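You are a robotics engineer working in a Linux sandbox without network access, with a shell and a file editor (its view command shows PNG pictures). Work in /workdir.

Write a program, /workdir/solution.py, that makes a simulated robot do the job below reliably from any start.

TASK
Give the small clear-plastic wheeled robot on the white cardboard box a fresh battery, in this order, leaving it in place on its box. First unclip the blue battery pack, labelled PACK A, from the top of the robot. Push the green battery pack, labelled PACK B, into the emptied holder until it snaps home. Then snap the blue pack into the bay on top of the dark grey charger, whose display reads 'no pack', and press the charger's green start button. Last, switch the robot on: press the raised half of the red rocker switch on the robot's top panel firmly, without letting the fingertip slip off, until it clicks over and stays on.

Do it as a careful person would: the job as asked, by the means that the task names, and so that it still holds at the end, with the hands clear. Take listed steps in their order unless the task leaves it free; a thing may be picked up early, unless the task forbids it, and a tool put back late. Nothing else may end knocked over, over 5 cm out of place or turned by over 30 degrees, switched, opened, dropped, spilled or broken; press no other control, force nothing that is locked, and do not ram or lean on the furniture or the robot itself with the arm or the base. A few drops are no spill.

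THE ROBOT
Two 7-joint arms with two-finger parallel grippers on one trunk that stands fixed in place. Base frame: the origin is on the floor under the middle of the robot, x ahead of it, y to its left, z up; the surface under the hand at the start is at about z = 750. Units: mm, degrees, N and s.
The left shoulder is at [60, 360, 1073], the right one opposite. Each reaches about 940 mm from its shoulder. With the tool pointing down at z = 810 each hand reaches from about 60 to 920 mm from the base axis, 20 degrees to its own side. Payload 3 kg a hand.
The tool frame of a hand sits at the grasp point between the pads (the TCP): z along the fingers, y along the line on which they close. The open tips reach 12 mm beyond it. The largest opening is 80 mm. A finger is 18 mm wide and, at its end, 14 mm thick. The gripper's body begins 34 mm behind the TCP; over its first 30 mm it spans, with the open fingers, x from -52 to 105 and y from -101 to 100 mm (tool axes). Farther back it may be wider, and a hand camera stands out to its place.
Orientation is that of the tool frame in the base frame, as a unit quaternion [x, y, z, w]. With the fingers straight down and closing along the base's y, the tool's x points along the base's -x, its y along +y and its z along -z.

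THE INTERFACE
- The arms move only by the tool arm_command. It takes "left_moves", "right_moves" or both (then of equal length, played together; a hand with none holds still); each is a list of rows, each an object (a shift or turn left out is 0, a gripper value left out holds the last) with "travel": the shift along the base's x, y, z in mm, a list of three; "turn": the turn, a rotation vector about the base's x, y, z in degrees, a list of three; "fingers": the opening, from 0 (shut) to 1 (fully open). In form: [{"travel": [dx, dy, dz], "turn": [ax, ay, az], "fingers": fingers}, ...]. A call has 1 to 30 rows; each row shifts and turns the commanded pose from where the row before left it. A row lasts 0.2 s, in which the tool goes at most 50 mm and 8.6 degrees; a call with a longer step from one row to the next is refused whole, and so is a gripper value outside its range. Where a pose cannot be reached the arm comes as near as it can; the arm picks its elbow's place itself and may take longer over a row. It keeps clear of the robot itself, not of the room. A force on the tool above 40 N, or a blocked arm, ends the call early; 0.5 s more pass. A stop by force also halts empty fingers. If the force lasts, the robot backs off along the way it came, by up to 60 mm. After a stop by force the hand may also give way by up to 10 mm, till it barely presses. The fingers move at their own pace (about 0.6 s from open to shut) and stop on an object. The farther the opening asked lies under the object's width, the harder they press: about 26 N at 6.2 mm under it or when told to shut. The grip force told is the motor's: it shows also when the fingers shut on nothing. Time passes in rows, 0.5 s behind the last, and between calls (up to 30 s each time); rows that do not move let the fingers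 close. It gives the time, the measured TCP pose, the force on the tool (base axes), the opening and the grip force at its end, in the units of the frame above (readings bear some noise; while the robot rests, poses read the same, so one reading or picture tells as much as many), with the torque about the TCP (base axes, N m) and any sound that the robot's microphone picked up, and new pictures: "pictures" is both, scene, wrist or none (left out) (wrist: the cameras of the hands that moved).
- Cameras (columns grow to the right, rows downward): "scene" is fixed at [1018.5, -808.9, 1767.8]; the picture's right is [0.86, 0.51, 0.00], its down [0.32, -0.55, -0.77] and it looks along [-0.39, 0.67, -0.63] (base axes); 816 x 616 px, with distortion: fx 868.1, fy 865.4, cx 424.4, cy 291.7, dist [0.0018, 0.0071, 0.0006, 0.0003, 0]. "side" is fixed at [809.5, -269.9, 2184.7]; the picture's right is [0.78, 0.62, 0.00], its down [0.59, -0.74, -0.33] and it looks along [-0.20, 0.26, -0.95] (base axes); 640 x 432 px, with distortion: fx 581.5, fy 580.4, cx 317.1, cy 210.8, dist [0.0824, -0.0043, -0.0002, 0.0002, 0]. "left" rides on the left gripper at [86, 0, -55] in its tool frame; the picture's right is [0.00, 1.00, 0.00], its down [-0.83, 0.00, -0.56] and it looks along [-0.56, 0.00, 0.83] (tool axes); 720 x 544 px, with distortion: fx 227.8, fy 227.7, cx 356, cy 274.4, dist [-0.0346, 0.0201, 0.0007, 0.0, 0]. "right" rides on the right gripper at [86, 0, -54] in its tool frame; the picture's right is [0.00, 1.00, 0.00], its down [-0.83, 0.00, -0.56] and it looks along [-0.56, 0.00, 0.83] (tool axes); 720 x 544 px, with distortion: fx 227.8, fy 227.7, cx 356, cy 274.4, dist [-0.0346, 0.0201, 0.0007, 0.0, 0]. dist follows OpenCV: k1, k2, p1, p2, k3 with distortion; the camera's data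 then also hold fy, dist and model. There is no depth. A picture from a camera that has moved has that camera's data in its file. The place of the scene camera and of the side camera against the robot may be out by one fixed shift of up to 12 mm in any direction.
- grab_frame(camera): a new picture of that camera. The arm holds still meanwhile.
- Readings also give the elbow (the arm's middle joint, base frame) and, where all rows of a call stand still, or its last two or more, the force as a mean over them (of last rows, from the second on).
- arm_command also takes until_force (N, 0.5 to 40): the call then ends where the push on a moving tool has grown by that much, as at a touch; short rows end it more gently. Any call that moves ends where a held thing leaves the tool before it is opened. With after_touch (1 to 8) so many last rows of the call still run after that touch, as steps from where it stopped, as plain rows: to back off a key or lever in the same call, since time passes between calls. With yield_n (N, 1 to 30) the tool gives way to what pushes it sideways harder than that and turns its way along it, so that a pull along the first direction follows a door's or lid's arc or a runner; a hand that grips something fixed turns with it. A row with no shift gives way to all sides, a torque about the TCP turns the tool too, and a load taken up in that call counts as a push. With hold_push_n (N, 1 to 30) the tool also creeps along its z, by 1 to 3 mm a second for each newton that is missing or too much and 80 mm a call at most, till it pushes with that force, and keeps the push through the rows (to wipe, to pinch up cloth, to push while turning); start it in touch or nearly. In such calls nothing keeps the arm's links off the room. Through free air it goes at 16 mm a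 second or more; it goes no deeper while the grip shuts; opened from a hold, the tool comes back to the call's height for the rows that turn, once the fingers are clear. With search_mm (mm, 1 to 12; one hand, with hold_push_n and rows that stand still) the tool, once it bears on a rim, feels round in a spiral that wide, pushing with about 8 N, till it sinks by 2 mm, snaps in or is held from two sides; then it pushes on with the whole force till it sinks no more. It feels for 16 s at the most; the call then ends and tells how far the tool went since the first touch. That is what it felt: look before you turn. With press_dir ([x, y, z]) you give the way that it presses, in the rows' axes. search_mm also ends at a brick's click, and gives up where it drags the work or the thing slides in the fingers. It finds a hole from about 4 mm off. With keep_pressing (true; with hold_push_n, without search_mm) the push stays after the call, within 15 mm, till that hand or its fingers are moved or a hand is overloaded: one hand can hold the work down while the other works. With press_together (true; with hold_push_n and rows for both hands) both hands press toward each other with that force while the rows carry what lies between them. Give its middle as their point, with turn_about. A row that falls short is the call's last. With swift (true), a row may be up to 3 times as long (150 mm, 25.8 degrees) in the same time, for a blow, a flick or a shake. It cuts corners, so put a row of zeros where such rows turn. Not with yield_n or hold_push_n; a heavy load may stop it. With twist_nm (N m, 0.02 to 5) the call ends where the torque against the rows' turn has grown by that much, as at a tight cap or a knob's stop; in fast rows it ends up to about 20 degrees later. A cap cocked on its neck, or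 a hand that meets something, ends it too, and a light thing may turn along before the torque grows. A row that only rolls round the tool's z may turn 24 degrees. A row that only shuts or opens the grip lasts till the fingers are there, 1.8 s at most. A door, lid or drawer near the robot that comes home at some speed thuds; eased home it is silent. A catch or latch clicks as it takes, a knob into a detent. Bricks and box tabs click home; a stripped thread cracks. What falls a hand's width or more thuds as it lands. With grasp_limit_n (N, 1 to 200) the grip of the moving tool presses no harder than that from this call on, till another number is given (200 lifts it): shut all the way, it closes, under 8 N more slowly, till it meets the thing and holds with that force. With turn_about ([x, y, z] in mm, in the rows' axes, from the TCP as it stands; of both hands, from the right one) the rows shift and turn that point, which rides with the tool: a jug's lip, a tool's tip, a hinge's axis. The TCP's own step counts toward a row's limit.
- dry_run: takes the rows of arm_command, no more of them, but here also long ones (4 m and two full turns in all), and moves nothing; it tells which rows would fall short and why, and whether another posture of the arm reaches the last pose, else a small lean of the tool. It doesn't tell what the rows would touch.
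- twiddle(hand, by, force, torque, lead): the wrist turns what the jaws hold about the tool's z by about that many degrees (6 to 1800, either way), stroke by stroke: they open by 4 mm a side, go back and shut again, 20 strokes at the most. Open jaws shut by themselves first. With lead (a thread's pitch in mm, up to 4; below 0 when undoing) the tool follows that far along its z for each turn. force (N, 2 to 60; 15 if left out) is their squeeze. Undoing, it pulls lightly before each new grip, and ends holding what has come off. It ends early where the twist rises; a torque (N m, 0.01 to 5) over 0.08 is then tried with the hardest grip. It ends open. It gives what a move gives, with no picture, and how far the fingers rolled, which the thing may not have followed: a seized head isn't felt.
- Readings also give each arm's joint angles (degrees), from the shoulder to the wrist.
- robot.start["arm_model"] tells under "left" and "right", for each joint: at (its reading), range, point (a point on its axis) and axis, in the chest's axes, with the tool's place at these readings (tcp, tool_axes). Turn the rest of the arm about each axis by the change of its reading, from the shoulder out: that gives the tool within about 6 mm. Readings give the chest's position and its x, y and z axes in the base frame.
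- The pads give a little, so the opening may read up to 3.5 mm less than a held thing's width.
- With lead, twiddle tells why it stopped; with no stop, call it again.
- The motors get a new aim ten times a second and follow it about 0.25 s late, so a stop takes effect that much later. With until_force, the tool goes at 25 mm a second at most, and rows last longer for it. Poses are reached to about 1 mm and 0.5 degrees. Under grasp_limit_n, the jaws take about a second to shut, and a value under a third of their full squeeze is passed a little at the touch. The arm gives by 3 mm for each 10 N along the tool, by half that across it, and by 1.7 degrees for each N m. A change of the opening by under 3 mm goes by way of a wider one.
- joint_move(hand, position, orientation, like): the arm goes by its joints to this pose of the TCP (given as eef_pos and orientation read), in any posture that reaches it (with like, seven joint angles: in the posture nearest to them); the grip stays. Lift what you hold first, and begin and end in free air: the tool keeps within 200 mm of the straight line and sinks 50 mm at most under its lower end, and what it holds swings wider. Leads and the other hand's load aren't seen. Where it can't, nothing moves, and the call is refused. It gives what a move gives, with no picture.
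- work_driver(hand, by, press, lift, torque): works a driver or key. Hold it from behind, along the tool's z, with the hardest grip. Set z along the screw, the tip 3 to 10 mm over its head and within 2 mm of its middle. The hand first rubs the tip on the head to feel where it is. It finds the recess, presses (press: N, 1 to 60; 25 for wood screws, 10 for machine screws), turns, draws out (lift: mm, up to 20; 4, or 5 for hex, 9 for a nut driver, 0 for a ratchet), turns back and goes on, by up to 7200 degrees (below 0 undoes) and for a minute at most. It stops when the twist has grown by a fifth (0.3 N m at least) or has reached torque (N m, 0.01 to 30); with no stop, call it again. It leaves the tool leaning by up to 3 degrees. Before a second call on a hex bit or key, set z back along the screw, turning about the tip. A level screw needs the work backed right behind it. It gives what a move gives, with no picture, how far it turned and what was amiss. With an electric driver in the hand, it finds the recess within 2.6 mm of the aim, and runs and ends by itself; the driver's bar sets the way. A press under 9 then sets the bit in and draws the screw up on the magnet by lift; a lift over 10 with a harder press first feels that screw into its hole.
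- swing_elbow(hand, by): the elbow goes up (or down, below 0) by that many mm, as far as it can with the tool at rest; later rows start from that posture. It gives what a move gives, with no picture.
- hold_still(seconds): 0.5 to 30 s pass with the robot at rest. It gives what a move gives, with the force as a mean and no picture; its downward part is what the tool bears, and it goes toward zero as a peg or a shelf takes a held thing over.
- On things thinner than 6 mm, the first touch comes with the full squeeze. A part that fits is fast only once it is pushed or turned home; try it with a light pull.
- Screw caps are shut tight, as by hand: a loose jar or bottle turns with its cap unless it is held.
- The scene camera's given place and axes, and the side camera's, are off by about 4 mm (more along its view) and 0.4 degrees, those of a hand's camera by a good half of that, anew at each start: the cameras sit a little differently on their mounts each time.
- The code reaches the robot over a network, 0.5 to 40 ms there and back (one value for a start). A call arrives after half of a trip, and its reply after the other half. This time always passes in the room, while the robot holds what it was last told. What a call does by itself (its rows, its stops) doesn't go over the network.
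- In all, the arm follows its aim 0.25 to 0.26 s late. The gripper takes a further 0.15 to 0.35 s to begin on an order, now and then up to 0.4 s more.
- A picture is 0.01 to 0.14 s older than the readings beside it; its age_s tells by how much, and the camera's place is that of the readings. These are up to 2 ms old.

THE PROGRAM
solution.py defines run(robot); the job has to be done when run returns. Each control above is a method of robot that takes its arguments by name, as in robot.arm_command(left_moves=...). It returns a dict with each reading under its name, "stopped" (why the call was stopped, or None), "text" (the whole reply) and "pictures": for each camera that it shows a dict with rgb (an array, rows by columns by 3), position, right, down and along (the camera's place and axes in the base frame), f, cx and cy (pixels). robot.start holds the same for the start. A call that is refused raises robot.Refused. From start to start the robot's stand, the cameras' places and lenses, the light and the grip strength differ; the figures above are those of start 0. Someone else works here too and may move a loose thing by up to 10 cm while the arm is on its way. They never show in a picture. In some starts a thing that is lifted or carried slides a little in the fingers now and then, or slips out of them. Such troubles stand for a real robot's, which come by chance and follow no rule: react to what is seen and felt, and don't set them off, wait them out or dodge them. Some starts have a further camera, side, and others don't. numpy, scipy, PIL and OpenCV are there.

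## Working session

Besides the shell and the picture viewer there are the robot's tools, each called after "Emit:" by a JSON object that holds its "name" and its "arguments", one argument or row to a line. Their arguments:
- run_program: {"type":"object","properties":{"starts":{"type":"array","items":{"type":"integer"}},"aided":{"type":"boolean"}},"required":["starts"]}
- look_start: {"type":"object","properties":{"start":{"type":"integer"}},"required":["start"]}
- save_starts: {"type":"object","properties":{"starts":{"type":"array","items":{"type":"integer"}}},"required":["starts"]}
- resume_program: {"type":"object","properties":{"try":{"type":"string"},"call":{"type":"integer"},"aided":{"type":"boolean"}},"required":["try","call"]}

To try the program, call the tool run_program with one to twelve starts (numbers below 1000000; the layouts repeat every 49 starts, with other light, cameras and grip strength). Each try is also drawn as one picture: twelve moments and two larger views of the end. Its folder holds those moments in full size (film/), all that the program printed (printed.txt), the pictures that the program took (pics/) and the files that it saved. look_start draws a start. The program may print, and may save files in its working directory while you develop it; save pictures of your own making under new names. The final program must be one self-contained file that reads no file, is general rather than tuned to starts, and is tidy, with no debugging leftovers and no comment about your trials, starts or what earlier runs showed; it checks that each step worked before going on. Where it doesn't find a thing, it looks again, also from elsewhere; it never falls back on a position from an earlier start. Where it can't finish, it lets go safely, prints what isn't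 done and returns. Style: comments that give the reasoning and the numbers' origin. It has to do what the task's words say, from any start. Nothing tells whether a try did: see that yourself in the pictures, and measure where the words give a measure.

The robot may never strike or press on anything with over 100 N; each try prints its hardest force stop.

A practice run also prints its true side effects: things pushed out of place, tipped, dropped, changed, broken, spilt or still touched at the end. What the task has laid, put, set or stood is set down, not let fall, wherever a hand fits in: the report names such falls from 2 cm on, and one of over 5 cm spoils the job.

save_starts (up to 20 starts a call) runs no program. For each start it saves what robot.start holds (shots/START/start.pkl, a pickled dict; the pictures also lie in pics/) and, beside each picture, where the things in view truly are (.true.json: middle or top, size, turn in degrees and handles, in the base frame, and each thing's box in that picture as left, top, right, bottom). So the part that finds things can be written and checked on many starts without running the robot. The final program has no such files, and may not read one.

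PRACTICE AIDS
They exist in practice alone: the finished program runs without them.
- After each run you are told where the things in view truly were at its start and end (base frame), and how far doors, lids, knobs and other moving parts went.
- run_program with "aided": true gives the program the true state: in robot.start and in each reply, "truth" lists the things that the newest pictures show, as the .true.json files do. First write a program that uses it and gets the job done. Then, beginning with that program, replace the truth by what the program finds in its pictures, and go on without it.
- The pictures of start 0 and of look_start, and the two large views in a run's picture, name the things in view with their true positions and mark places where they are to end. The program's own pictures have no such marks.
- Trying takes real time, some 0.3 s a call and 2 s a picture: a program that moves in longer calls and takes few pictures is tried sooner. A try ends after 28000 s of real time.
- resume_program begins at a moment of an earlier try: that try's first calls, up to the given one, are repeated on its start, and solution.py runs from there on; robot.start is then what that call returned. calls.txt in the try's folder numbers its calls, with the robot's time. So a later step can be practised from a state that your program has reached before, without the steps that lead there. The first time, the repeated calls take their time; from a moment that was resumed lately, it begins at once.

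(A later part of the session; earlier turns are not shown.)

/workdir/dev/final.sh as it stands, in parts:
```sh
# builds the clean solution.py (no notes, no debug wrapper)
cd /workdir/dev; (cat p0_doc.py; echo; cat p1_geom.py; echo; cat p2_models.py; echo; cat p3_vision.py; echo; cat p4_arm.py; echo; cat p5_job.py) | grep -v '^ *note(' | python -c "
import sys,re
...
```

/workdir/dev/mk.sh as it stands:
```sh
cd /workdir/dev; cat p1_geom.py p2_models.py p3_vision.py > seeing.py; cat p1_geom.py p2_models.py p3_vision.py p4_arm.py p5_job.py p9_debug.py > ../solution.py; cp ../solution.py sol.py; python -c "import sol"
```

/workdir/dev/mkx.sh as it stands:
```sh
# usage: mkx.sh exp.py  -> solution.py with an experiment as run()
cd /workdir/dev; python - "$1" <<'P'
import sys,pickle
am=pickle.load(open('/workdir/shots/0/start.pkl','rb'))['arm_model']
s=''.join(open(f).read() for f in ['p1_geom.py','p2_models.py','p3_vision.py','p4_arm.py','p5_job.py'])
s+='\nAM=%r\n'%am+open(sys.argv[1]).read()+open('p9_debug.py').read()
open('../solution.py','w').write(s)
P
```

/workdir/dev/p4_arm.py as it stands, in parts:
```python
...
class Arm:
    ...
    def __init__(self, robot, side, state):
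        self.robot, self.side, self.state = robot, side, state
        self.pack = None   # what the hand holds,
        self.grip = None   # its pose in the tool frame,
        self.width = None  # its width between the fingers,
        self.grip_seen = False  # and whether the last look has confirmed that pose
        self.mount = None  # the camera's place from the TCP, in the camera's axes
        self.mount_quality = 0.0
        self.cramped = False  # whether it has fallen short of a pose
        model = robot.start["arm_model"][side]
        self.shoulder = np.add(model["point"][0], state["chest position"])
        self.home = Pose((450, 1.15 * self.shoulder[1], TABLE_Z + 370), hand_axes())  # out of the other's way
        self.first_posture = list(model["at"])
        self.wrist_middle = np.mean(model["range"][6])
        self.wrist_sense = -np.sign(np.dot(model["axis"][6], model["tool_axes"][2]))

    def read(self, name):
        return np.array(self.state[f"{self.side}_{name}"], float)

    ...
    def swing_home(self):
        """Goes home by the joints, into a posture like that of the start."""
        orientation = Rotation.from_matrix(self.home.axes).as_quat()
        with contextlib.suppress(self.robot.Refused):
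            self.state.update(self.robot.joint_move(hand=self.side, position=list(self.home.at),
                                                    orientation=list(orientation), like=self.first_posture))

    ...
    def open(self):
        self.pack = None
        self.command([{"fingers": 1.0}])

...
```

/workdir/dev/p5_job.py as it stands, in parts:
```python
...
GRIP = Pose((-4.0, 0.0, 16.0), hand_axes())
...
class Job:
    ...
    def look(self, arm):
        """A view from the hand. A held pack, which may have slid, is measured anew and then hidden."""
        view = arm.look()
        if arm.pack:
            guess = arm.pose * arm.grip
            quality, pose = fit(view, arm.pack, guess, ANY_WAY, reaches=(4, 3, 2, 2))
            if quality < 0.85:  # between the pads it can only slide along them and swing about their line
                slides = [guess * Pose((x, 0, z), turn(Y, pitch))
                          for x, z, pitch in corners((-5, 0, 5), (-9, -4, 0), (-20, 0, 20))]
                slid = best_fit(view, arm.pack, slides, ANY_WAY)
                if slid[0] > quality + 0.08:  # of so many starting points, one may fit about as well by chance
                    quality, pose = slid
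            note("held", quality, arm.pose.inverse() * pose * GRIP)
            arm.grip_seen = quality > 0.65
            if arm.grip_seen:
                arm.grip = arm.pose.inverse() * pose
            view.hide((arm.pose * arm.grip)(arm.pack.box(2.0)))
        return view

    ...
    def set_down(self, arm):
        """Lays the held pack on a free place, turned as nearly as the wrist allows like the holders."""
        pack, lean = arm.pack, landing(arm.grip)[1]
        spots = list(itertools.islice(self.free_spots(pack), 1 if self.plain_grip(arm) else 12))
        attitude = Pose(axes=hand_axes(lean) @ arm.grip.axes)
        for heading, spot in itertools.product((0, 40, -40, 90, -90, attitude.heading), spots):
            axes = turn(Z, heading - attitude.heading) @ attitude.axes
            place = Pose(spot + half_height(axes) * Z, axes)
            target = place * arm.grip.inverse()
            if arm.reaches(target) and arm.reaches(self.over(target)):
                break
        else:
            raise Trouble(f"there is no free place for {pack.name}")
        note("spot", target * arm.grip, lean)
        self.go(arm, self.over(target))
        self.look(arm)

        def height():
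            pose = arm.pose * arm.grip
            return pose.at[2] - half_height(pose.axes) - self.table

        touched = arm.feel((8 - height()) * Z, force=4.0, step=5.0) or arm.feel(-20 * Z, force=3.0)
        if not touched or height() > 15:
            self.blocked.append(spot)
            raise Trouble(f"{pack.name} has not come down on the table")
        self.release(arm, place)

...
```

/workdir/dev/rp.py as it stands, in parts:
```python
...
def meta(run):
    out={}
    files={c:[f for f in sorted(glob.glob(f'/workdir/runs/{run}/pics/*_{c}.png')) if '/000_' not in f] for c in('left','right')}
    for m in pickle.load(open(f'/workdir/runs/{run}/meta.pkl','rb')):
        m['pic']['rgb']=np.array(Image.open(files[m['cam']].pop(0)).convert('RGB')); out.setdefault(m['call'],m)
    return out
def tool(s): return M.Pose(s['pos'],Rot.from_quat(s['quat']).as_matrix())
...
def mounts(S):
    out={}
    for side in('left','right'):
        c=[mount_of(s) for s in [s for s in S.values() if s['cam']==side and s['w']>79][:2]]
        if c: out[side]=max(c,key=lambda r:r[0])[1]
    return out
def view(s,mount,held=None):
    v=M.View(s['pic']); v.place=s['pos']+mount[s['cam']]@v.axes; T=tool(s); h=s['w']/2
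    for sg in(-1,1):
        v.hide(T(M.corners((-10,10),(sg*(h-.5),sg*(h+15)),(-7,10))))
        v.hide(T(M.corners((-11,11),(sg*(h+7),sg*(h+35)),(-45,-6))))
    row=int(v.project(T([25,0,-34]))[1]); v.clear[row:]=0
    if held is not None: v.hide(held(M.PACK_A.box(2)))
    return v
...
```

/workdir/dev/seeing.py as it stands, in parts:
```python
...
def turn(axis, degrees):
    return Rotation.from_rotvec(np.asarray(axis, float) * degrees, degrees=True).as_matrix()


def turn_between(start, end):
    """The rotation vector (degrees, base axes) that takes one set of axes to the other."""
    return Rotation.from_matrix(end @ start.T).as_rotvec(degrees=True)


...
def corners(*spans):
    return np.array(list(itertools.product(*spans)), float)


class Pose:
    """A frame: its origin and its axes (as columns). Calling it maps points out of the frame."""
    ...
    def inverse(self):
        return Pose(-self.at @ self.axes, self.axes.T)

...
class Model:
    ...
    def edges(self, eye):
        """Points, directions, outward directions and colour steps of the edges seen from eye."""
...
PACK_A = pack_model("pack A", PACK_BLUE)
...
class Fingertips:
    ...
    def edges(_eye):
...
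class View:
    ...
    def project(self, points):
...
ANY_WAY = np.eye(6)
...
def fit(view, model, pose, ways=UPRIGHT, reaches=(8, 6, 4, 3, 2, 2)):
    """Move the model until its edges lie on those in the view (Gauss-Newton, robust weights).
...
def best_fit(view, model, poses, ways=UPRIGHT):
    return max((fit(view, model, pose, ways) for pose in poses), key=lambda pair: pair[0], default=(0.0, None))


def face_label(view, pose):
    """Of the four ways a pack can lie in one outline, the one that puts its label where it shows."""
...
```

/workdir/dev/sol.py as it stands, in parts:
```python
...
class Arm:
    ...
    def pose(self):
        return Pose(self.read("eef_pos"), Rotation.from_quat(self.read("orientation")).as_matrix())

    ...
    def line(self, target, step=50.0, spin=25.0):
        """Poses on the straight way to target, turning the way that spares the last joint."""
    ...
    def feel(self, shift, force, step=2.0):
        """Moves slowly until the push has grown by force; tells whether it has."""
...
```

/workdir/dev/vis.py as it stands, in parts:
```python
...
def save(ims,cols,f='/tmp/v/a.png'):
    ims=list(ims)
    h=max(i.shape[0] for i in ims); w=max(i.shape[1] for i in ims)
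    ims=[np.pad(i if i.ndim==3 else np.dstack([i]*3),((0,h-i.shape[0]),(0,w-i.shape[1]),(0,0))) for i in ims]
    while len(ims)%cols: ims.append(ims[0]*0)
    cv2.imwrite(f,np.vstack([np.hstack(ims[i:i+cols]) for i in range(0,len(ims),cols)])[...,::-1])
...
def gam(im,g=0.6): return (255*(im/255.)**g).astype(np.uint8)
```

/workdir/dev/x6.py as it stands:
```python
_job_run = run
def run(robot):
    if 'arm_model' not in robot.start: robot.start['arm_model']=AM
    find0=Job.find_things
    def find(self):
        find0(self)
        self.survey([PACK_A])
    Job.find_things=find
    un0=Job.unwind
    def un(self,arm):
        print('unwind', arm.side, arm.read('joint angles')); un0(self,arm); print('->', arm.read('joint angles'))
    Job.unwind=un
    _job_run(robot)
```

```bash
cd /workdir; cut -c1-150 runs/043_start16/log.txt | grep -v "'pic'" | sed -n 18,60p; echo; cut -c1-150 runs/044_start17/log.txt | grep -v "'pic'" | sed -n 1,16p
```

```text
  #44 t209.3 ['heard: snap']
in2 ['snap'] [1.0, -0.3, -0.0] r[-0.0, 0.0, -0.2]
seated ['snap'] [1.4, -0.0, 0.2] r[0.0, 0.0, 0.1] 0.79
seated ['snap'] [1.8, -0.2, -0.4] r[0.0, 0.0, -0.1] 0.83
approach pack A 1.00 [695.8, 150.2, 767.9] r[17.1, 95.7, -14.1]
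take right [0.1, 0.0, 4.0] r[-0.0, -96.9, -0.0] 72.00 skew 0.00
held 0.68 [-6.9, -0.8, 27.8] r[-0.9, -115.6, 0.5]
spot [536.0, -16.2, 770.2] r[-0.6, 103.6, -0.8] 38.00
held 0.82 [-7.3, 5.0, 28.6] r[0.3, -112.7, 0.6]
Trouble: pack A has not come down on the table.
spot [504.0, -188.2, 769.9] r[0.0, 104.7, 0.0] 34.00
held 0.78 [-6.9, 5.0, 28.4] r[-0.3, -113.2, 0.4]
approach pack A 0.88 [515.2, -181.5, 767.1] r[-1.2, 90.0, 1.2]
take right [0.3, -0.0, -8.3] r[-108.3, -0.0, 143.8] 72.00 skew 0.00
held 0.86 [-18.0, -0.2, -3.0] r[35.5, 0.8, 175.9]
spot [504.0, -188.2, 770.8] r[0.5, 34.8, 0.2] -14.00
held 0.90 [-17.7, -0.3, -3.2] r[35.7, 0.6, 176.2]
approach pack A 0.99 [506.1, -188.5, 763.1] r[0.0, 0.0, 179.6]
approach pack A 0.98 [505.5, -188.9, 763.1] r[0.0, 0.0, 179.7]
take right [-0.0, -0.0, 0.0] r[0.0, -0.0, -0.0] 72.00 skew 0.00
held 0.95 [0.9, 0.0, -0.4] r[-0.2, 0.3, -0.0]
held 0.96 [0.8, 0.0, -0.4] r[-0.1, 0.1, -0.1]
approach the charger 0.96 [686.3, -249.9, 787.2] r[0.0, 0.0, 0.1]
held 0.97 [1.1, 0.1, -0.7] r[-0.0, 0.6, 0.2]
close 0.88 [686.1, -249.9, 787.2] r[0.0, 0.0, 0.1] [-0.2, -0.0, 0.0] r[0.0, 0.0, -0.0]
centre [-0.1 -1.   3. ]
centre [ 0.1 -0.6  3.2]
  #232 t376.4 ['heard: snap']
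in2 ['snap'] [0.9, -0.5, 0.6] r[0.0, -0.5, -0.0]
seated ['snap'] [0.8, -0.1, 0.5] r[0.0, 0.0, 0.1] 0.92
seated ['snap'] [0.9, -0.3, 0.5] r[0.0, 0.0, 0.1] 0.91
approach the charger 0.90 [685.9, -249.9, 786.9] r[0.0, 0.0, -0.1]
lettering 16.25
  #253 t406.1 ['heard: click']
approach the charger 0.90 [685.8, -250.1, 787.1] r[0.0, 0.0, -0.1]
lettering 13.25
approach the robot 0.99 [925.5, 232.0, 917.0] r[0.0, 0.0, 0.0]
  #267 t432.8 ['heard: click']
approach the robot 0.96 [925.5, 231.7, 917.1] r[0.0, 0.0, -0.1]
lettering 7.75
Done: pack B is in the robot, pack A is charging and the robot is on.

survey the robot 0.99 [923.5, 281.8, 917.0] r[0.0, 0.0, -0.3]
survey the charger 0.98 [685.8, -200.3, 787.0] r[0.0, 0.0, 0.1]
survey pack B 0.85 [625.1, -64.9, 763.0] r[0.0, 0.0, 23.6]
approach the robot 0.99 [924.4, 281.9, 917.4] r[0.0, 0.0, -0.2]
survey pack A 0.93 [862.1, 122.0, 763.4] r[0.0, 0.0, -0.7]
approach pack A 0.95 [862.0, 122.5, 763.4] r[0.0, 0.0, -0.6]
approach pack B 0.99 [625.0, -64.8, 763.0] r[0.0, 0.0, 23.9]
take left [0.0, -0.0, -0.0] r[-0.0, 0.0, -0.0] 72.00 skew 0.00
held 0.95 [0.4, 0.0, -0.5] r[-0.0, -0.3, 0.3]
held 0.92 [0.3, -0.0, -0.3] r[-0.2, -0.8, 0.1]
approach the robot 0.98 [924.4, 281.7, 917.6] r[0.0, 0.0, -0.2]
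held 0.93 [0.7, 0.0, -0.5] r[-0.0, -0.9, -0.0]
close 0.99 [924.4, 282.4, 917.6] r[0.0, 0.0, -0.3] [-0.0, 0.7, 0.0] r[0.0, 0.0, -0.1]
centre [-1.1 -0.6  5.5]
centre [-0.6  0.3  5.1]
  #43 t130.8 ['heard: snap']
```

View /workdir/runs/043_start16/film.png

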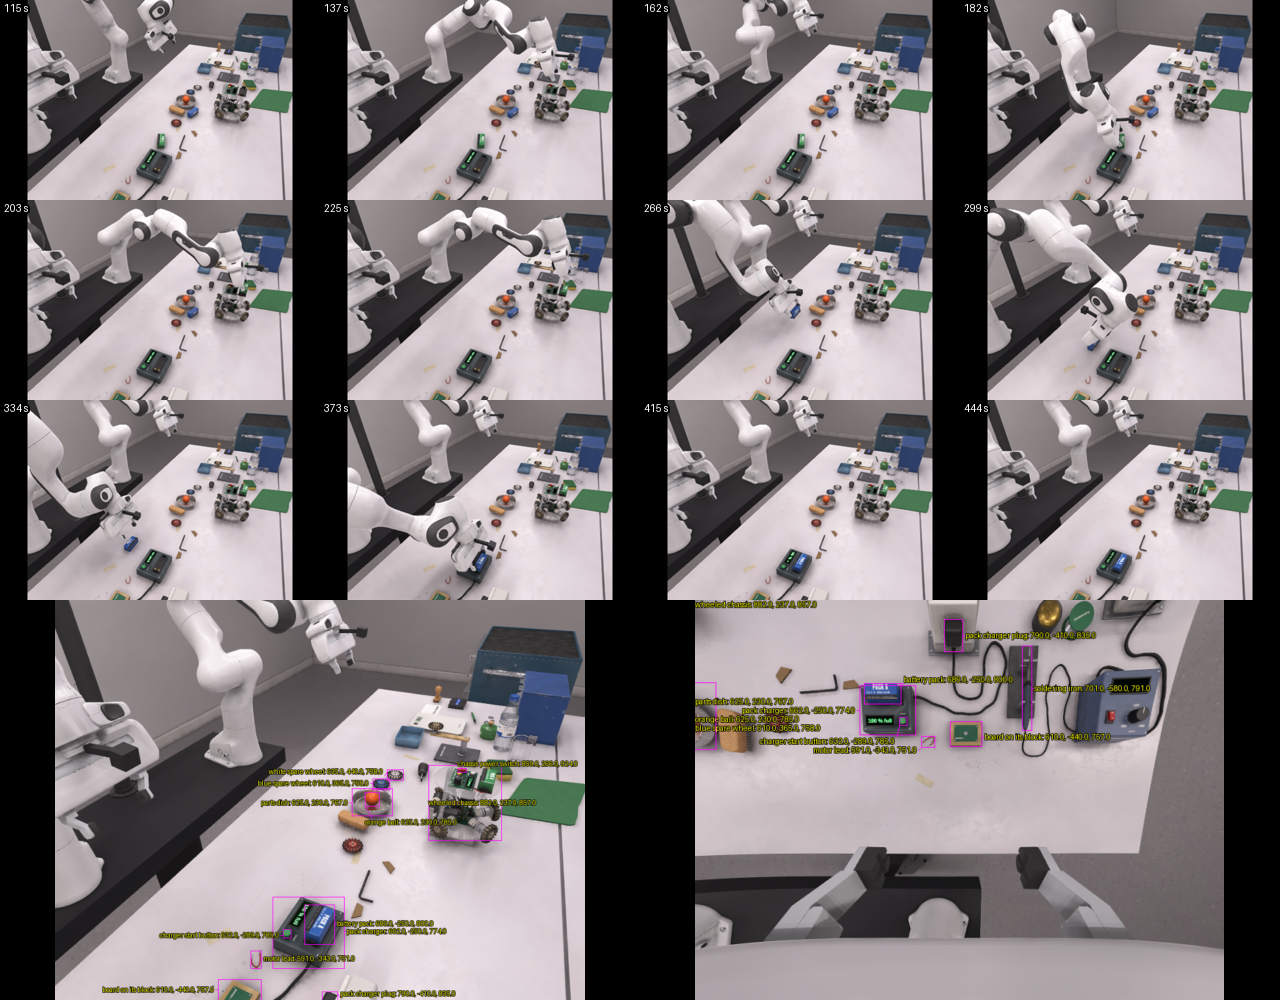

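```bash
cd /workdir/dev; python - <<'E'
s=open('p4_arm.py').read()
def rep(old,new):
    global s
    assert s.count(old)==1,old
    s=s.replace(old,new)
rep('''        self.first_posture = list(model["at"])
''','')
rep('''        self.wrist_sense = -np.sign(np.dot(model["axis"][6], model["tool_axes"][2]))
''','''        self.wrist_sense = -np.sign(np.dot(model["axis"][6], model["tool_axes"][2]))
        *joints, wrist = model["at"]  # as at the start, but for the half turn that puts the camera outward
        self.home_posture = [*joints, wrist + np.copysign(180, self.wrist_middle - wrist)]
''')
rep('''        """Goes home by the joints, into a posture like that of the start."""
''','''        """Goes home by the joints, which unlike rows can change the arm's posture."""
''')
rep("like=self.first_posture","like=self.home_posture")
open('p4_arm.py','w').write(s)
E
cd ..; sh dev/mkx.sh x6.py
```

```text
(no output)
```

Emit:
{"name": "resume_program", "arguments": {
  "try": "039_start16",
  "call": 108
}}

```text
start 16: the program ran to its end; ended at 356 s after 319 calls; force stops 0; side effects: none; picture: runs/045_start16/film.png
truly, at the start (base frame, mm): wheeled chassis middle [881.0, 238.0, 857.0], turned -90.0 degrees; pack charger middle [662.0, -250.0, 774.0], turned -90.0 degrees; charger start button middle [633.0, -289.0, 785.0], slid to -0.0 (shut 0.0, open 2.0); chassis power switch middle [858.0, 266.0, 924.0], turned to -12.0 degrees (shut -12.0, open 12.0)
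truly, at the end (base frame, mm): wheeled chassis middle [883.0, 238.0, 857.0], turned -90.0 degrees; pack charger middle [662.0, -250.0, 774.0], turned -90.0 degrees; charger start button middle [633.0, -289.0, 785.0], slid to -0.0 (shut 0.0, open 2.0); chassis power switch middle [860.0, 266.0, 924.0], turned to -12.0 degrees (shut -12.0, open 12.0); board on its block middle [610.0, -440.0, 757.0], turned -90.0 degrees; blue spare wheel middle [610.0, 365.0, 758.0], turned -90.0 degrees; motor lead middle [591.0, -343.0, 751.0], turned -65.0 degrees; white spare wheel middle [635.0, 440.0, 758.0], turned -90.0 degrees; orange ball middle [625.0, 230.0, 785.0], turned -90.0 degrees; soldering iron middle [701.0, -580.0, 791.0], turned 0.0 degrees; pack charger plug middle [790.0, -410.0, 835.0], turned -90.0 degrees; parts dish middle [625.0, 230.0, 767.0], turned -90.0 degrees
truly, parts that move: charger start button slides from 0 (shut) to 2 (open) mm: -0 at the start, -0 to -0 on the way, -0 at the end; chassis power switch turns from -12 (shut) to 12 (open) degrees: -12 at the start, -12 to -12 on the way, -12 at the end; wooden gear turns from 0 (shut) to 360 (open) degrees: 0 at the start, 0 to 0 on the way, 0 at the end; roller button slides from 0 (shut) to 2 (open) mm: -0 at the start, -0 to -0 on the way, -0 at the end; speed dial turns from 0 (shut) to 270 (open) degrees: -0 at the start, -0 to -0 on the way, 0 at the end; kick button slides from 0 (shut) to 2 (open) mm: -0 at the start, -0 to -0 on the way, -0 at the end; zero button slides from 0 (shut) to 2 (open) mm: -0 at the start, -0 to -0 on the way, -0 at the end; dribbler roller turns from 0 (shut) to 360 (open) degrees: -0 at the start, -0 to -0 on the way, -0 at the end
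Trouble: the left hand has fallen short.
unwind left [ 121.6   27.6 -125.1  134.9 -162.7  -33.1  -42.1]
-> [  22.9  -49.6  -30.8  157.4  -31.1   44.4 -165.7]
Trouble: pack A has not come down on the table.
Trouble: pack A has not come down on the table.
Trouble: pack A has not come down on the table.
Trouble: pack A has not come down on the table.
Trouble: pack A has not come down on the table.
Trouble: pack A has not come down on the table.
Trouble: pack A has not come down on the table.
Trouble: pack A has not come down on the table.
Trouble: there is no free place for pack A.
Trouble: there is no free place for pack A.
Trouble: there is no free place for pack A.
Trouble: there is no free place for pack A.
Not done: snapping pack A into the charger; starting the charger; switching the robot on; taking the hands clear.
```

```bash
cd /workdir; cut -c1-150 runs/045_start16/log.txt | grep -v "'pic'" | sed -n 20,60p
```

```text
in2 ['snap'] [0.3, 0.2, -0.1] r[0.4, -0.1, 0.0]
seated ['snap'] [0.9, 0.3, -0.0] r[0.0, 0.0, 0.2] 0.81
seated ['snap'] [1.5, 0.1, 0.3] r[0.0, 0.0, 0.1] 0.83
approach pack A 1.00 [696.1, 150.1, 768.1] r[17.0, 95.6, -14.4]
take right [0.1, -0.0, 4.0] r[0.0, -96.7, -0.0] 72.00 skew 0.00
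held 0.63 [-7.6, -2.6, 28.4] r[0.8, -115.9, -0.1]
spot [536.0, -16.2, 767.6] r[0.1, 92.7, 0.1] 30.00
held 0.69 [-7.4, 0.5, 28.6] r[0.6, -115.6, -0.1]
Trouble: pack A has not come down on the table.
spot [508.0, -180.2, 769.8] r[0.4, 103.6, 0.5] 38.00
held 0.63 [-7.3, -2.1, 28.9] r[-0.5, -112.9, -0.2]
Trouble: pack A has not come down on the table.
spot [464.0, 95.8, 769.8] r[0.4, 103.6, 0.5] 38.00
held 0.65 [-7.8, -3.7, 29.2] r[0.0, -112.3, -0.2]
Trouble: pack A has not come down on the table.
spot [768.0, -52.2, 769.8] r[0.4, 103.6, 0.5] 38.00
held 0.83 [-7.8, 0.5, 29.1] r[-1.4, -112.2, -0.0]
Trouble: pack A has not come down on the table.
spot [412.0, 215.8, 770.3] r[-0.8, 104.2, -1.0] 34.00
held 0.67 [-7.3, 1.7, 29.0] r[-0.3, -112.8, -0.2]
Trouble: pack A has not come down on the table.
spot [716.0, 67.8, 769.8] r[-0.1, 104.8, -0.2] 34.00
held 0.85 [-7.2, 13.0, 28.9] r[0.6, -112.7, -0.3]
Trouble: pack A has not come down on the table.
spot [420.0, -276.2, 770.0] r[0.4, 104.7, 0.6] 34.00
held 0.70 [-7.3, 12.8, 29.1] r[0.6, -112.8, -0.1]
Trouble: pack A has not come down on the table.
spot [340.0, 55.8, 770.0] r[0.4, 104.8, 0.5] 34.00
held 0.63 [-7.4, 13.7, 29.3] r[1.3, -112.7, -0.2]
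Trouble: pack A has not come down on the table.
Trouble: there is no free place for pack A.
Trouble: there is no free place for pack A.
Trouble: there is no free place for pack A.
Trouble: there is no free place for pack A.
Not done: snapping pack A into the charger; starting the charger; switching the robot on; taking the hands clear.
```

View /workdir/runs/045_start16/film.png

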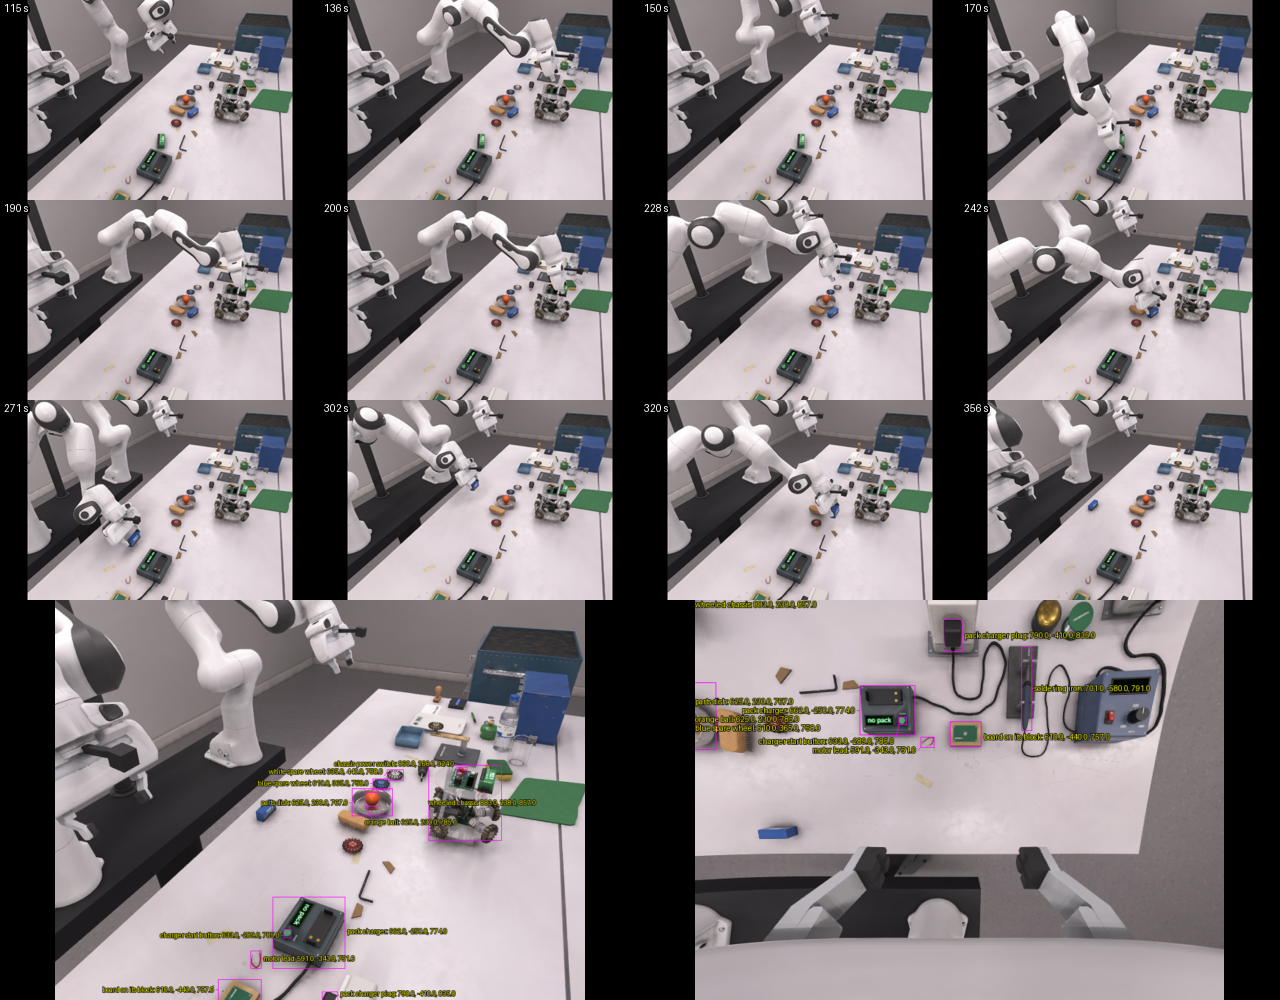

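```bash
cd /workdir/dev; sh mk.sh; cat p3_vision.py | sed -n 60,227p; grep -n "pic'" ../runs/045_start16/log.txt | sed -n 12,20p
```

```text
    plane = Pose(around + height * Z)
    half = span + np.hypot(*middle) + pixel * max(template.shape[:2]) / 2
    rgb, seen = view.rectify(plane, half, half, pixel)
    rgb[~seen] = WHITE
    flat = features(rgb)
    side = len(flat)
    centre = (side - 1) / 2
    # A correlation ignores contrast, so on the bare table it would follow noise and shadows;
    # a faint chequer pattern, which no template resembles, gives that a floor.
    chequer = 0.1 * (np.indices((side, side)).sum(0) % 2)[..., None].astype(np.float32)
    found = []
    for heading in headings:
        spin = cv2.getRotationMatrix2D((centre, centre), float(heading), 1)
        turned = cv2.warpAffine(flat, spin, (side, side), borderValue=(1, 0, 0))
        scores = cv2.matchTemplate(turned + chequer, template, cv2.TM_CCOEFF_NORMED)
        for _ in range(3):
            _, score, _, corner = cv2.minMaxLoc(scores)
            cv2.circle(scores, corner, int(30 / pixel), -1, -1)
            offset = (corner + (np.array(template.shape[1::-1]) - 1) / 2 - centre) * pixel - middle
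            axes = turn(Z, heading)
            if np.hypot(*offset) <= span:
                found.append((score, Pose(around + axes @ [*offset, 0], axes @ rest)))
    return strongest(found)


def strongest(found, count=4, apart=30):
    """The best of these (score, pose) pairs that are at different places."""
    kept = []
    for score, pose in sorted(found, key=lambda pair: -pair[0]):
        if len(kept) < count and all(np.linalg.norm((pose.at - other.at)[:2]) > apart for _, other in kept):
            kept.append((score, pose))
    return kept


def find_edges(view, model, pose, reach):
    """Search across each edge of the model, up to reach pixels, for its step in colour.

    Returns the edge points (model frame), the pixels found, the edges' normals in the picture,
    and each step's size as a share of the expected one. Hidden points are left out.
    """
    points, along, out, contrast = model.edges(pose.inverse()(view.place))
    pixels = view.project(pose(points))
    tangent = unit(view.project(pose(points + along)) - pixels)
    normal = tangent[:, ::-1] * [1, -1]
    normal *= np.sign(np.sum(normal * (view.project(pose(points + out)) - pixels), 1))[:, None]
    steps = np.arange(-reach - 1.5, reach + 1.6, 0.25)
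    across = pixels[:, None] + steps[:, None] * normal[:, None]
    samples = [view.sample(across + side * tangent[:, None]) for side in (-1.2, 0, 1.2)]
    profile = np.einsum("nsc,nc->ns", np.mean([rgb for rgb, _ in samples], 0), contrast)
    rise = (profile[:, 10:] - profile[:, :-10]) / np.sum(contrast ** 2, 1)[:, None]
    steps = steps[5:-5]
    # The nearer of two like steps wins; a parabola through the peak gives the fraction.
    peak = 1 + np.argmax((rise * np.exp(-0.35 * (steps / reach) ** 2))[:, 1:-1], 1)
    before, top, after = (rise[np.arange(len(peak)), peak + k] for k in (-1, 0, 1))
    fraction = np.clip(0.5 * (before - after) / np.minimum(before - 2 * top + after, -1e-9), -1, 1)
    found = pixels + (steps[peak] + 0.25 * fraction)[:, None] * normal
    seen = samples[1][1][:, np.abs(np.arange(profile.shape[1]) - profile.shape[1] // 2) <= 8].all(1)
    return points[seen], found[seen], normal[seen], top[seen]


def plainness(view, pose):
    """The share of a pack's image that shows no print where a plain face should be.

    A pack is nearly square in section, so its outline alone does not tell which face is up.
    """
    eye = pose.inverse()(view.place)
    areas = np.maximum(np.abs(eye) / PACK_HALF - 1, 1e-6)  # of the three faces in view, in proportion
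    marked = np.zeros(3)
    for axis in range(2 if eye[2] > 0 else 3):
        spans = [np.linspace(4 - half, half - 4, 9) for half in PACK_HALF]
        spans[axis] = [np.sign(eye[axis]) * PACK_HALF[axis]]
        rgb, seen = view.sample(view.project(pose(corners(*spans)))[None])
        if seen.any():
            brightness = rgb[seen].mean(-1)
            marked[axis] = np.mean(np.abs(brightness - np.median(brightness)) > 0.1)
    return 1 - marked @ areas / areas.sum()


# The ways in which a fit may move a thing: three shifts, then three turns (base axes).
ANY_WAY = np.eye(6)
UPRIGHT = ANY_WAY[[0, 1, 2, 5]]
FLAT = ANY_WAY[[0, 1, 5]]  # for a known height: a small or far thing's size in a picture tells it poorly

# The share of its edges that a thing must show. Glare, or a ground of its own colour, takes up to
# a quarter of them; a look-alike has about half of them.
SURE = 0.7


def fit(view, model, pose, ways=UPRIGHT, reaches=(8, 6, 4, 3, 2, 2)):
    """Move the model until its edges lie on those in the view (Gauss-Newton, robust weights).

    Returns (quality, pose); quality is the share of visible edge points met within a pixel.
    """
    def moved(amounts):
        change = amounts @ ways
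        return Pose(pose.at + change[:3], turn(change[3:], 1) @ pose.axes)

    def misses(amounts):
        return np.sum((view.project(moved(amounts)(points)) - found) * normal, 1)

    still = np.zeros(len(ways))
    for reach in reaches:
        points, found, normal, step = find_edges(view, model, pose, reach)
        distinct = step > 0.12
        if distinct.sum() < 20:
            return 0.0, pose
        miss = misses(still)
        slopes = np.stack([(misses(0.01 * way) - miss) / 0.01 for way in np.eye(len(ways))], 1)
        amounts = still
        for _ in range(8):
            weights = distinct / (1 + ((miss + slopes @ amounts) / (0.3 * reach)) ** 2) ** 2
            normal_matrix = slopes.T @ (weights[:, None] * slopes) + 0.02 * np.eye(len(ways))
            amounts = -np.linalg.solve(normal_matrix, slopes.T @ (weights * miss))
        miss = misses(amounts)
        pose = moved(amounts)
    quality = np.mean(distinct & (np.abs(miss) < 1))
    return quality * (plainness(view, pose) if model in (PACK_A, PACK_B) else 1.0), pose


def best_fit(view, model, poses, ways=UPRIGHT):
    return max((fit(view, model, pose, ways) for pose in poses), key=lambda pair: pair[0], default=(0.0, None))


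def face_label(view, pose):
    """Of the four ways a pack can lie in one outline, the one that puts its label where it shows."""
    def evidence(trial):
        eye = trial.inverse()(view.place)
        if unit(eye - PACK_HALF * Z)[2] < 0.15:
            return 0.12  # a label that shows has some 0.4 of contrast, a plain face none
        lines = corners((-12.0, 9.0), np.linspace(-14, 14, 9), PACK_HALF[2:]).reshape(2, -1, 3)
        stripe, lettering = view.sample(view.project(trial(lines)))[0].mean((1, 2))
        return lettering - stripe

    return max((pose * Pose(axes=turn(axis, 180)) for axis in (0 * X, X, Y, Z)), key=evidence)


def half_height(axes):
    """How far a pack in this attitude reaches above and below its middle."""
    return np.abs(axes[2]) @ PACK_HALF


def find_pack(view, pack, supports, pixel, guesses, wanted):
    """A pack's best (quality, pose) on these supports, each a point on a surface and a span round it.

    Label up is tried first. Only a pack that has fallen lies on another face, or aslant. Standing
    on end comes last, as that small outline can also fit a part of a pack that is lying.
    """
    def candidates(rest):
        return [pose for point, span in supports
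                for _, pose in match(view, pack, point + half_height(rest) * Z, span, pixel, rest)[:2] if wanted(pose)]

    def fallen(*rests):
        return [face_label(view, pose) for rest in rests for pose in candidates(rest)]

    def best():
        return max(found, key=lambda pair: pair[0])

    upright = [pose * Pose(axes=turn(Z, heading)) for pose in candidates(np.eye(3)) for heading in (0, 180)]
    found = [best_fit(view, pack, upright + guesses, FLAT)]
    if best()[0] < 0.76:
        lying = fallen(turn(Y, 90), turn(Y, 180))
        found.append(best_fit(view, pack, lying, FLAT))
        if best()[0] < 0.85 and pixel < 2:
            found.append(best_fit(view, pack, upright + guesses + lying, ANY_WAY))
    if best()[0] < SURE:
        found.append(best_fit(view, pack, fallen(turn(X, 90)), FLAT))
    return best()

36:  #79 t252.0 ['pic']
39:  #112 t257.8 ['pic']
43:  #147 t267.2 ['pic']
47:  #182 t277.9 ['pic']
51:  #220 t290.7 ['pic']
55:  #254 t302.4 ['pic']
59:  #271 t312.9 ['pic']
63:  #288 t332.9 ['pic']
67:  #302 t343.4 ['pic']
```

```bash
cd /workdir/dev; cat dbg.py | head -60; cat > t26.py <<'E'
from rp import *
S=meta('045_start16'); mo=mounts(S)
print([ (k,s['cam']) for k,s in S.items()])
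ims=[]
# planned grip
place=M.Pose((696.1,150.1,768.1),Rot.from_rotvec([17.0,95.6,-14.4],degrees=True).as_matrix())
rel=M.Pose((0.1,0,4.0),Rot.from_rotvec([0,-96.7,0],degrees=True).as_matrix())
plan=(rel*M.GRIP).inverse()
meas=M.Pose((-7.6,-2.6,28.4),Rot.from_rotvec([0.8,-115.9,-0.1],degrees=True).as_matrix())*M.GRIP.inverse()
print('plan',plan.at,M.turn_between(np.eye(3),plan.axes)); print('meas',meas.at,M.turn_between(np.eye(3),meas.axes))
for k in (79,112,182,254):
    s=S[k]; v=view(s,mo); T=tool(s)
    im=gam(s['pic']['rgb'],.7).copy(); K=3
    im=cv2.resize(im,None,fx=K,fy=K,interpolation=cv2.INTER_CUBIC)
    for g,c in((plan,(255,0,0)),(meas,(0,255,0))):
        P=T*g
        pts=M.PACK_A.edges(P.inverse()(v.place))[0]
        for p in v.project(P(pts)): cv2.circle(im,tuple(int(round((x+.5)*K-.5)) for x in p),1,c,-1)
    print(k,s['w'],M.fit(v,M.PACK_A,T*plan,M.ANY_WAY,(4,3,2,2))[0])
    ims.append(im[200*K:420*K,230*K:480*K])
save(ims,2)
E
python t26.py
```

```text
import sys,time,pickle,json,glob; sys.path.insert(0,'/workdir/dev')
import numpy as np, cv2
from vis import save, shots, gam
np.set_printoptions(precision=1,suppress=True,linewidth=200)
def overlay(M,view,model,pose,k=3,half=(110,85)):
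    im=np.clip(view.rgb*190,0,255).astype(np.uint8); im=gam(im,.7); im[view.clear<.5]//=2
    pts,found,n,top=M.find_edges(view,model,pose,2)
    uv=view.project(pose(pts)); c=uv.mean(0).round().astype(int) if len(uv) else np.array([360,270])
    im=cv2.resize(cv2.getRectSubPix(im,(2*half[0]+1,2*half[1]+1),tuple(map(float,c))),None,fx=k,fy=k,interpolation=cv2.INTER_CUBIC)
    for p,f,t,nn in zip(uv,found,top,n):
        q=((p-c+half+.5)*k).astype(int); good=t>.12 and abs((p-f)@nn)<1
        cv2.circle(im,tuple(map(int,q)),1,(0,255,0) if good else (255,0,0),-1)
    return im
[(5, 'left'), (7, 'left'), (9, 'left'), (12, 'left'), (15, 'left'), (28, 'left'), (30, 'left'), (32, 'left'), (49, 'left'), (60, 'left'), (64, 'right'), (79, 'right'), (112, 'right'), (147, 'right'), (182, 'right'), (220, 'right'), (254, 'right'), (271, 'right'), (288, 'right'), (302, 'right')]
plan [-6.7 -0.  13.9] [ -86.3    0.  -158. ]
meas [-20.6  -2.6  18.3] [ -58.5    0.4 -169.5]
79 71.5 0.5326809655134257
112 71.5 0.5681717253469601
182 71.5 0.4770918071352802
254 71.5 0.48948330953136526
```

View /tmp/v/a.png

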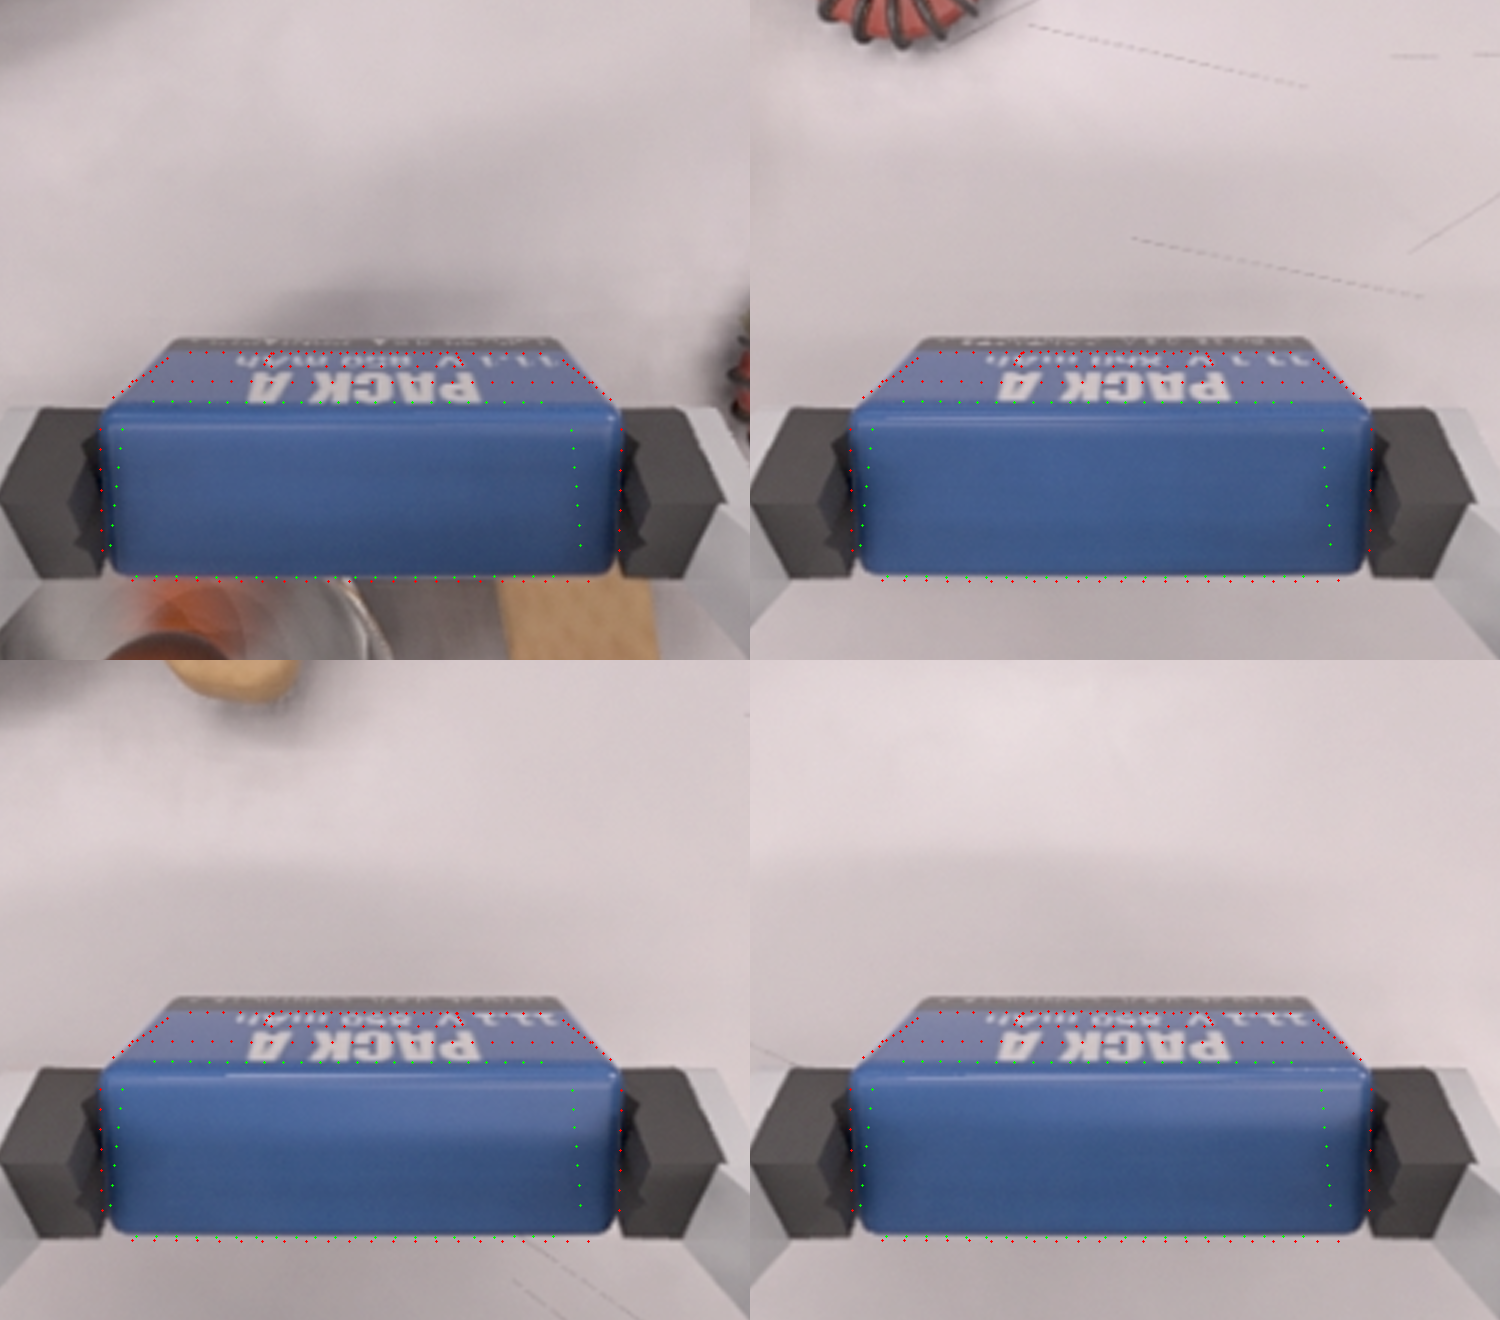

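```bash
cd /workdir/dev; python - <<'E'
s=open('p5_job.py').read()
def rep(old,new):
    global s
    assert s.count(old)==1,old
    s=s.replace(old,new)
rep('''            if quality < 0.85:  # between the pads it can only slide along them and swing about their line
                slides = [guess * Pose((x, 0, z), turn(Y, pitch))
                          for x, z, pitch in corners((-5, 0, 5), (-9, -4, 0), (-20, 0, 20))]
                slid = best_fit(view, arm.pack, slides, ANY_WAY)
''','''            if quality < 0.85:
                # Between the pads it can only slide along them and swing about their line. If it
                # has fallen, its label may have been out of sight until now.
                slides = [guess * Pose((x, 0, z), turn(Y, pitch))
                          for x, z, pitch in corners((-5, 0, 5), (-9, -4, 0), (-20, 0, 20))]
                slid = best_fit(view, arm.pack, slides + [face_label(view, guess)], ANY_WAY)
''')
rep('''        touched = arm.feel((8 - height()) * Z, force=4.0, step=5.0) or arm.feel(-20 * Z, force=3.0)
''','''        touched = (arm.feel((8 - height()) * Z, force=4.0, step=5.0)
                   or arm.feel((self.table - arm.pose.at[2]) * Z, force=3.0))
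''')
open('p5_job.py','w').write(s)
E
cat >> t26.py <<'E'
for k in (79,112,147,182,220,254):
    s=S[k]; v=view(s,mo); T=tool(s); g=T*plan
    for name,p in [('face',M.face_label(v,g))]+[(str(a),g*M.Pose(axes=M.turn(a,180))) for a in (M.X,M.Y,M.Z)]:
        q,r=M.fit(v,M.PACK_A,p,M.ANY_WAY); r=T.inverse()*r
        print(k,name,round(q,2),r.at,M.turn_between(np.eye(3),r.axes))
E
python t26.py | tail -24
```

```text
79 face 0.93 [-6.4  0.1 15.2] [ 0.2 64.1 -0. ]
79 [1. 0. 0.] 0.66 [-6.5  0.2 14.4] [  -0.  -122.6   -0.1]
79 [0. 1. 0.] 0.7 [-6.4  0.2 14.3] [-157.8   -0.1   86.4]
79 [0. 0. 1.] 0.93 [-6.4  0.1 15.2] [ 0.2 64.1 -0. ]
112 face 0.88 [-6.5  0.1 15.5] [ 0.1 64.2  0.3]
112 [1. 0. 0.] 0.76 [-6.3  0.1 14.3] [  -0.4 -123.1    0. ]
112 [0. 1. 0.] 0.73 [-6.3  0.  14.4] [-158.4   -0.3   85.3]
112 [0. 0. 1.] 0.88 [-6.5  0.1 15.5] [ 0.1 64.2  0.3]
147 face 0.83 [-6.6  0.1 15.6] [ 0.1 64.1  0.4]
147 [1. 0. 0.] 0.65 [-6.5  0.4 14.5] [  -0.3 -123.1   -0. ]
147 [0. 1. 0.] 0.6 [-6.9  0.1 14.9] [-158.1   -0.5   85.7]
147 [0. 0. 1.] 0.83 [-6.6  0.1 15.6] [ 0.1 64.1  0.4]
182 face 0.61 [-6.2  0.1 14.3] [   0.  -123.3   -0.1]
182 [1. 0. 0.] 0.61 [-6.2  0.1 14.3] [   0.  -123.3   -0.1]
182 [0. 1. 0.] 0.6 [-6.5  0.  14.7] [-158.2   -0.9   85.5]
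182 [0. 0. 1.] 0.83 [-6.5  0.1 15.6] [ 0.1 64.1  0.2]
220 face 0.93 [-6.3  0.1 15.4] [-0.1 64.1  0.1]
220 [1. 0. 0.] 0.57 [-4.6 -0.7 12.7] [  -7.4 -123.2    2.3]
220 [0. 1. 0.] 0.71 [-6.   0.2 14.2] [158.5  -0.5 -85.1]
220 [0. 0. 1.] 0.93 [-6.3  0.1 15.4] [-0.1 64.1  0.1]
254 face 0.63 [-6.3  0.  14.4] [  -0.2 -123.3   -0.1]
254 [1. 0. 0.] 0.63 [-6.3  0.  14.4] [  -0.2 -123.3   -0.1]
254 [0. 1. 0.] 0.65 [-6.2 -0.1 14.4] [-158.7   -0.4   84.7]
254 [0. 0. 1.] 0.86 [-6.6  0.1 15.7] [ 0.1 64.1  0.2]
```

```bash
cd /workdir/dev; python - <<'E'
s=open('p5_job.py').read()
def rep(old,new):
    global s
    assert s.count(old)==1,old
    s=s.replace(old,new)
rep("slides + [face_label(view, guess)]","slides + flips(guess)")
open('p5_job.py','w').write(s)
s=open('p3_vision.py').read()
rep('''def face_label(view, pose):
    """Of the four ways a pack can lie in one outline, the one that puts its label where it shows."""
''','''def flips(pose):
    """The four ways in which a pack can lie in one outline."""
    return [pose * Pose(axes=turn(axis, 180)) for axis in (0 * X, X, Y, Z)]


def face_label(view, pose):
    """The flip of this pose that puts the label where it shows."""
''')
rep("    return max((pose * Pose(axes=turn(axis, 180)) for axis in (0 * X, X, Y, Z)), key=evidence)","    return max(flips(pose), key=evidence)")
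open('p3_vision.py','w').write(s)
E
cd ..; sh dev/mkx.sh x6.py
```

```text
(no output)
```

Emit:
{"name": "resume_program", "arguments": {
  "try": "039_start16",
  "call": 108
}}

```text
start 16: the program ran to its end; ended at 404 s after 234 calls; force stops 0; side effects: none; picture: runs/046_start16/film.png
truly, at the start (base frame, mm): wheeled chassis middle [881.0, 238.0, 857.0], turned -90.0 degrees; pack charger middle [662.0, -250.0, 774.0], turned -90.0 degrees; charger start button middle [633.0, -289.0, 785.0], slid to -0.0 (shut 0.0, open 2.0); chassis power switch middle [858.0, 266.0, 924.0], turned to -12.0 degrees (shut -12.0, open 12.0)
truly, at the end (base frame, mm): wheeled chassis middle [882.0, 238.0, 857.0], turned -90.0 degrees; pack charger middle [662.0, -250.0, 774.0], turned -90.0 degrees; charger start button middle [632.0, -289.0, 785.0], slid to -0.0 (shut 0.0, open 2.0); chassis power switch middle [859.0, 266.0, 924.0], turned to 12.0 degrees (shut -12.0, open 12.0); board on its block middle [610.0, -440.0, 757.0], turned -90.0 degrees; blue spare wheel middle [610.0, 365.0, 758.0], turned -90.0 degrees; motor lead middle [591.0, -343.0, 751.0], turned -65.0 degrees; white spare wheel middle [635.0, 440.0, 758.0], turned -90.0 degrees; orange ball middle [625.0, 230.0, 785.0], turned -90.0 degrees; battery pack middle [686.0, -250.0, 800.0], turned -90.0 degrees; soldering iron middle [701.0, -580.0, 791.0], turned 0.0 degrees; pack charger plug middle [790.0, -410.0, 835.0], turned -90.0 degrees; parts dish middle [625.0, 230.0, 767.0], turned -90.0 degrees
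truly, parts that move: charger start button slides from 0 (shut) to 2 (open) mm: -0 at the start, -0 to 2 on the way, -0 at the end; chassis power switch turns from -12 (shut) to 12 (open) degrees: -12 at the start, -12 to 12 on the way, 12 at the end; wooden gear turns from 0 (shut) to 360 (open) degrees: 0 at the start, 0 to 0 on the way, 0 at the end; roller button slides from 0 (shut) to 2 (open) mm: -0 at the start, -0 to -0 on the way, -0 at the end; speed dial turns from 0 (shut) to 270 (open) degrees: -0 at the start, -0 to -0 on the way, 0 at the end; kick button slides from 0 (shut) to 2 (open) mm: -0 at the start, -0 to -0 on the way, -0 at the end; zero button slides from 0 (shut) to 2 (open) mm: -0 at the start, -0 to -0 on the way, -0 at the end; dribbler roller turns from 0 (shut) to 360 (open) degrees: -0 at the start, -0 to -0 on the way, -0 at the end
Trouble: the left hand has fallen short.
unwind left [ 121.6   27.6 -125.1  134.9 -162.7  -33.1  -42.1]
-> [  22.7  -49.6  -30.6  157.5  -31.2   44.2 -165.4]
Done: pack B is in the robot, pack A is charging and the robot is on.
```

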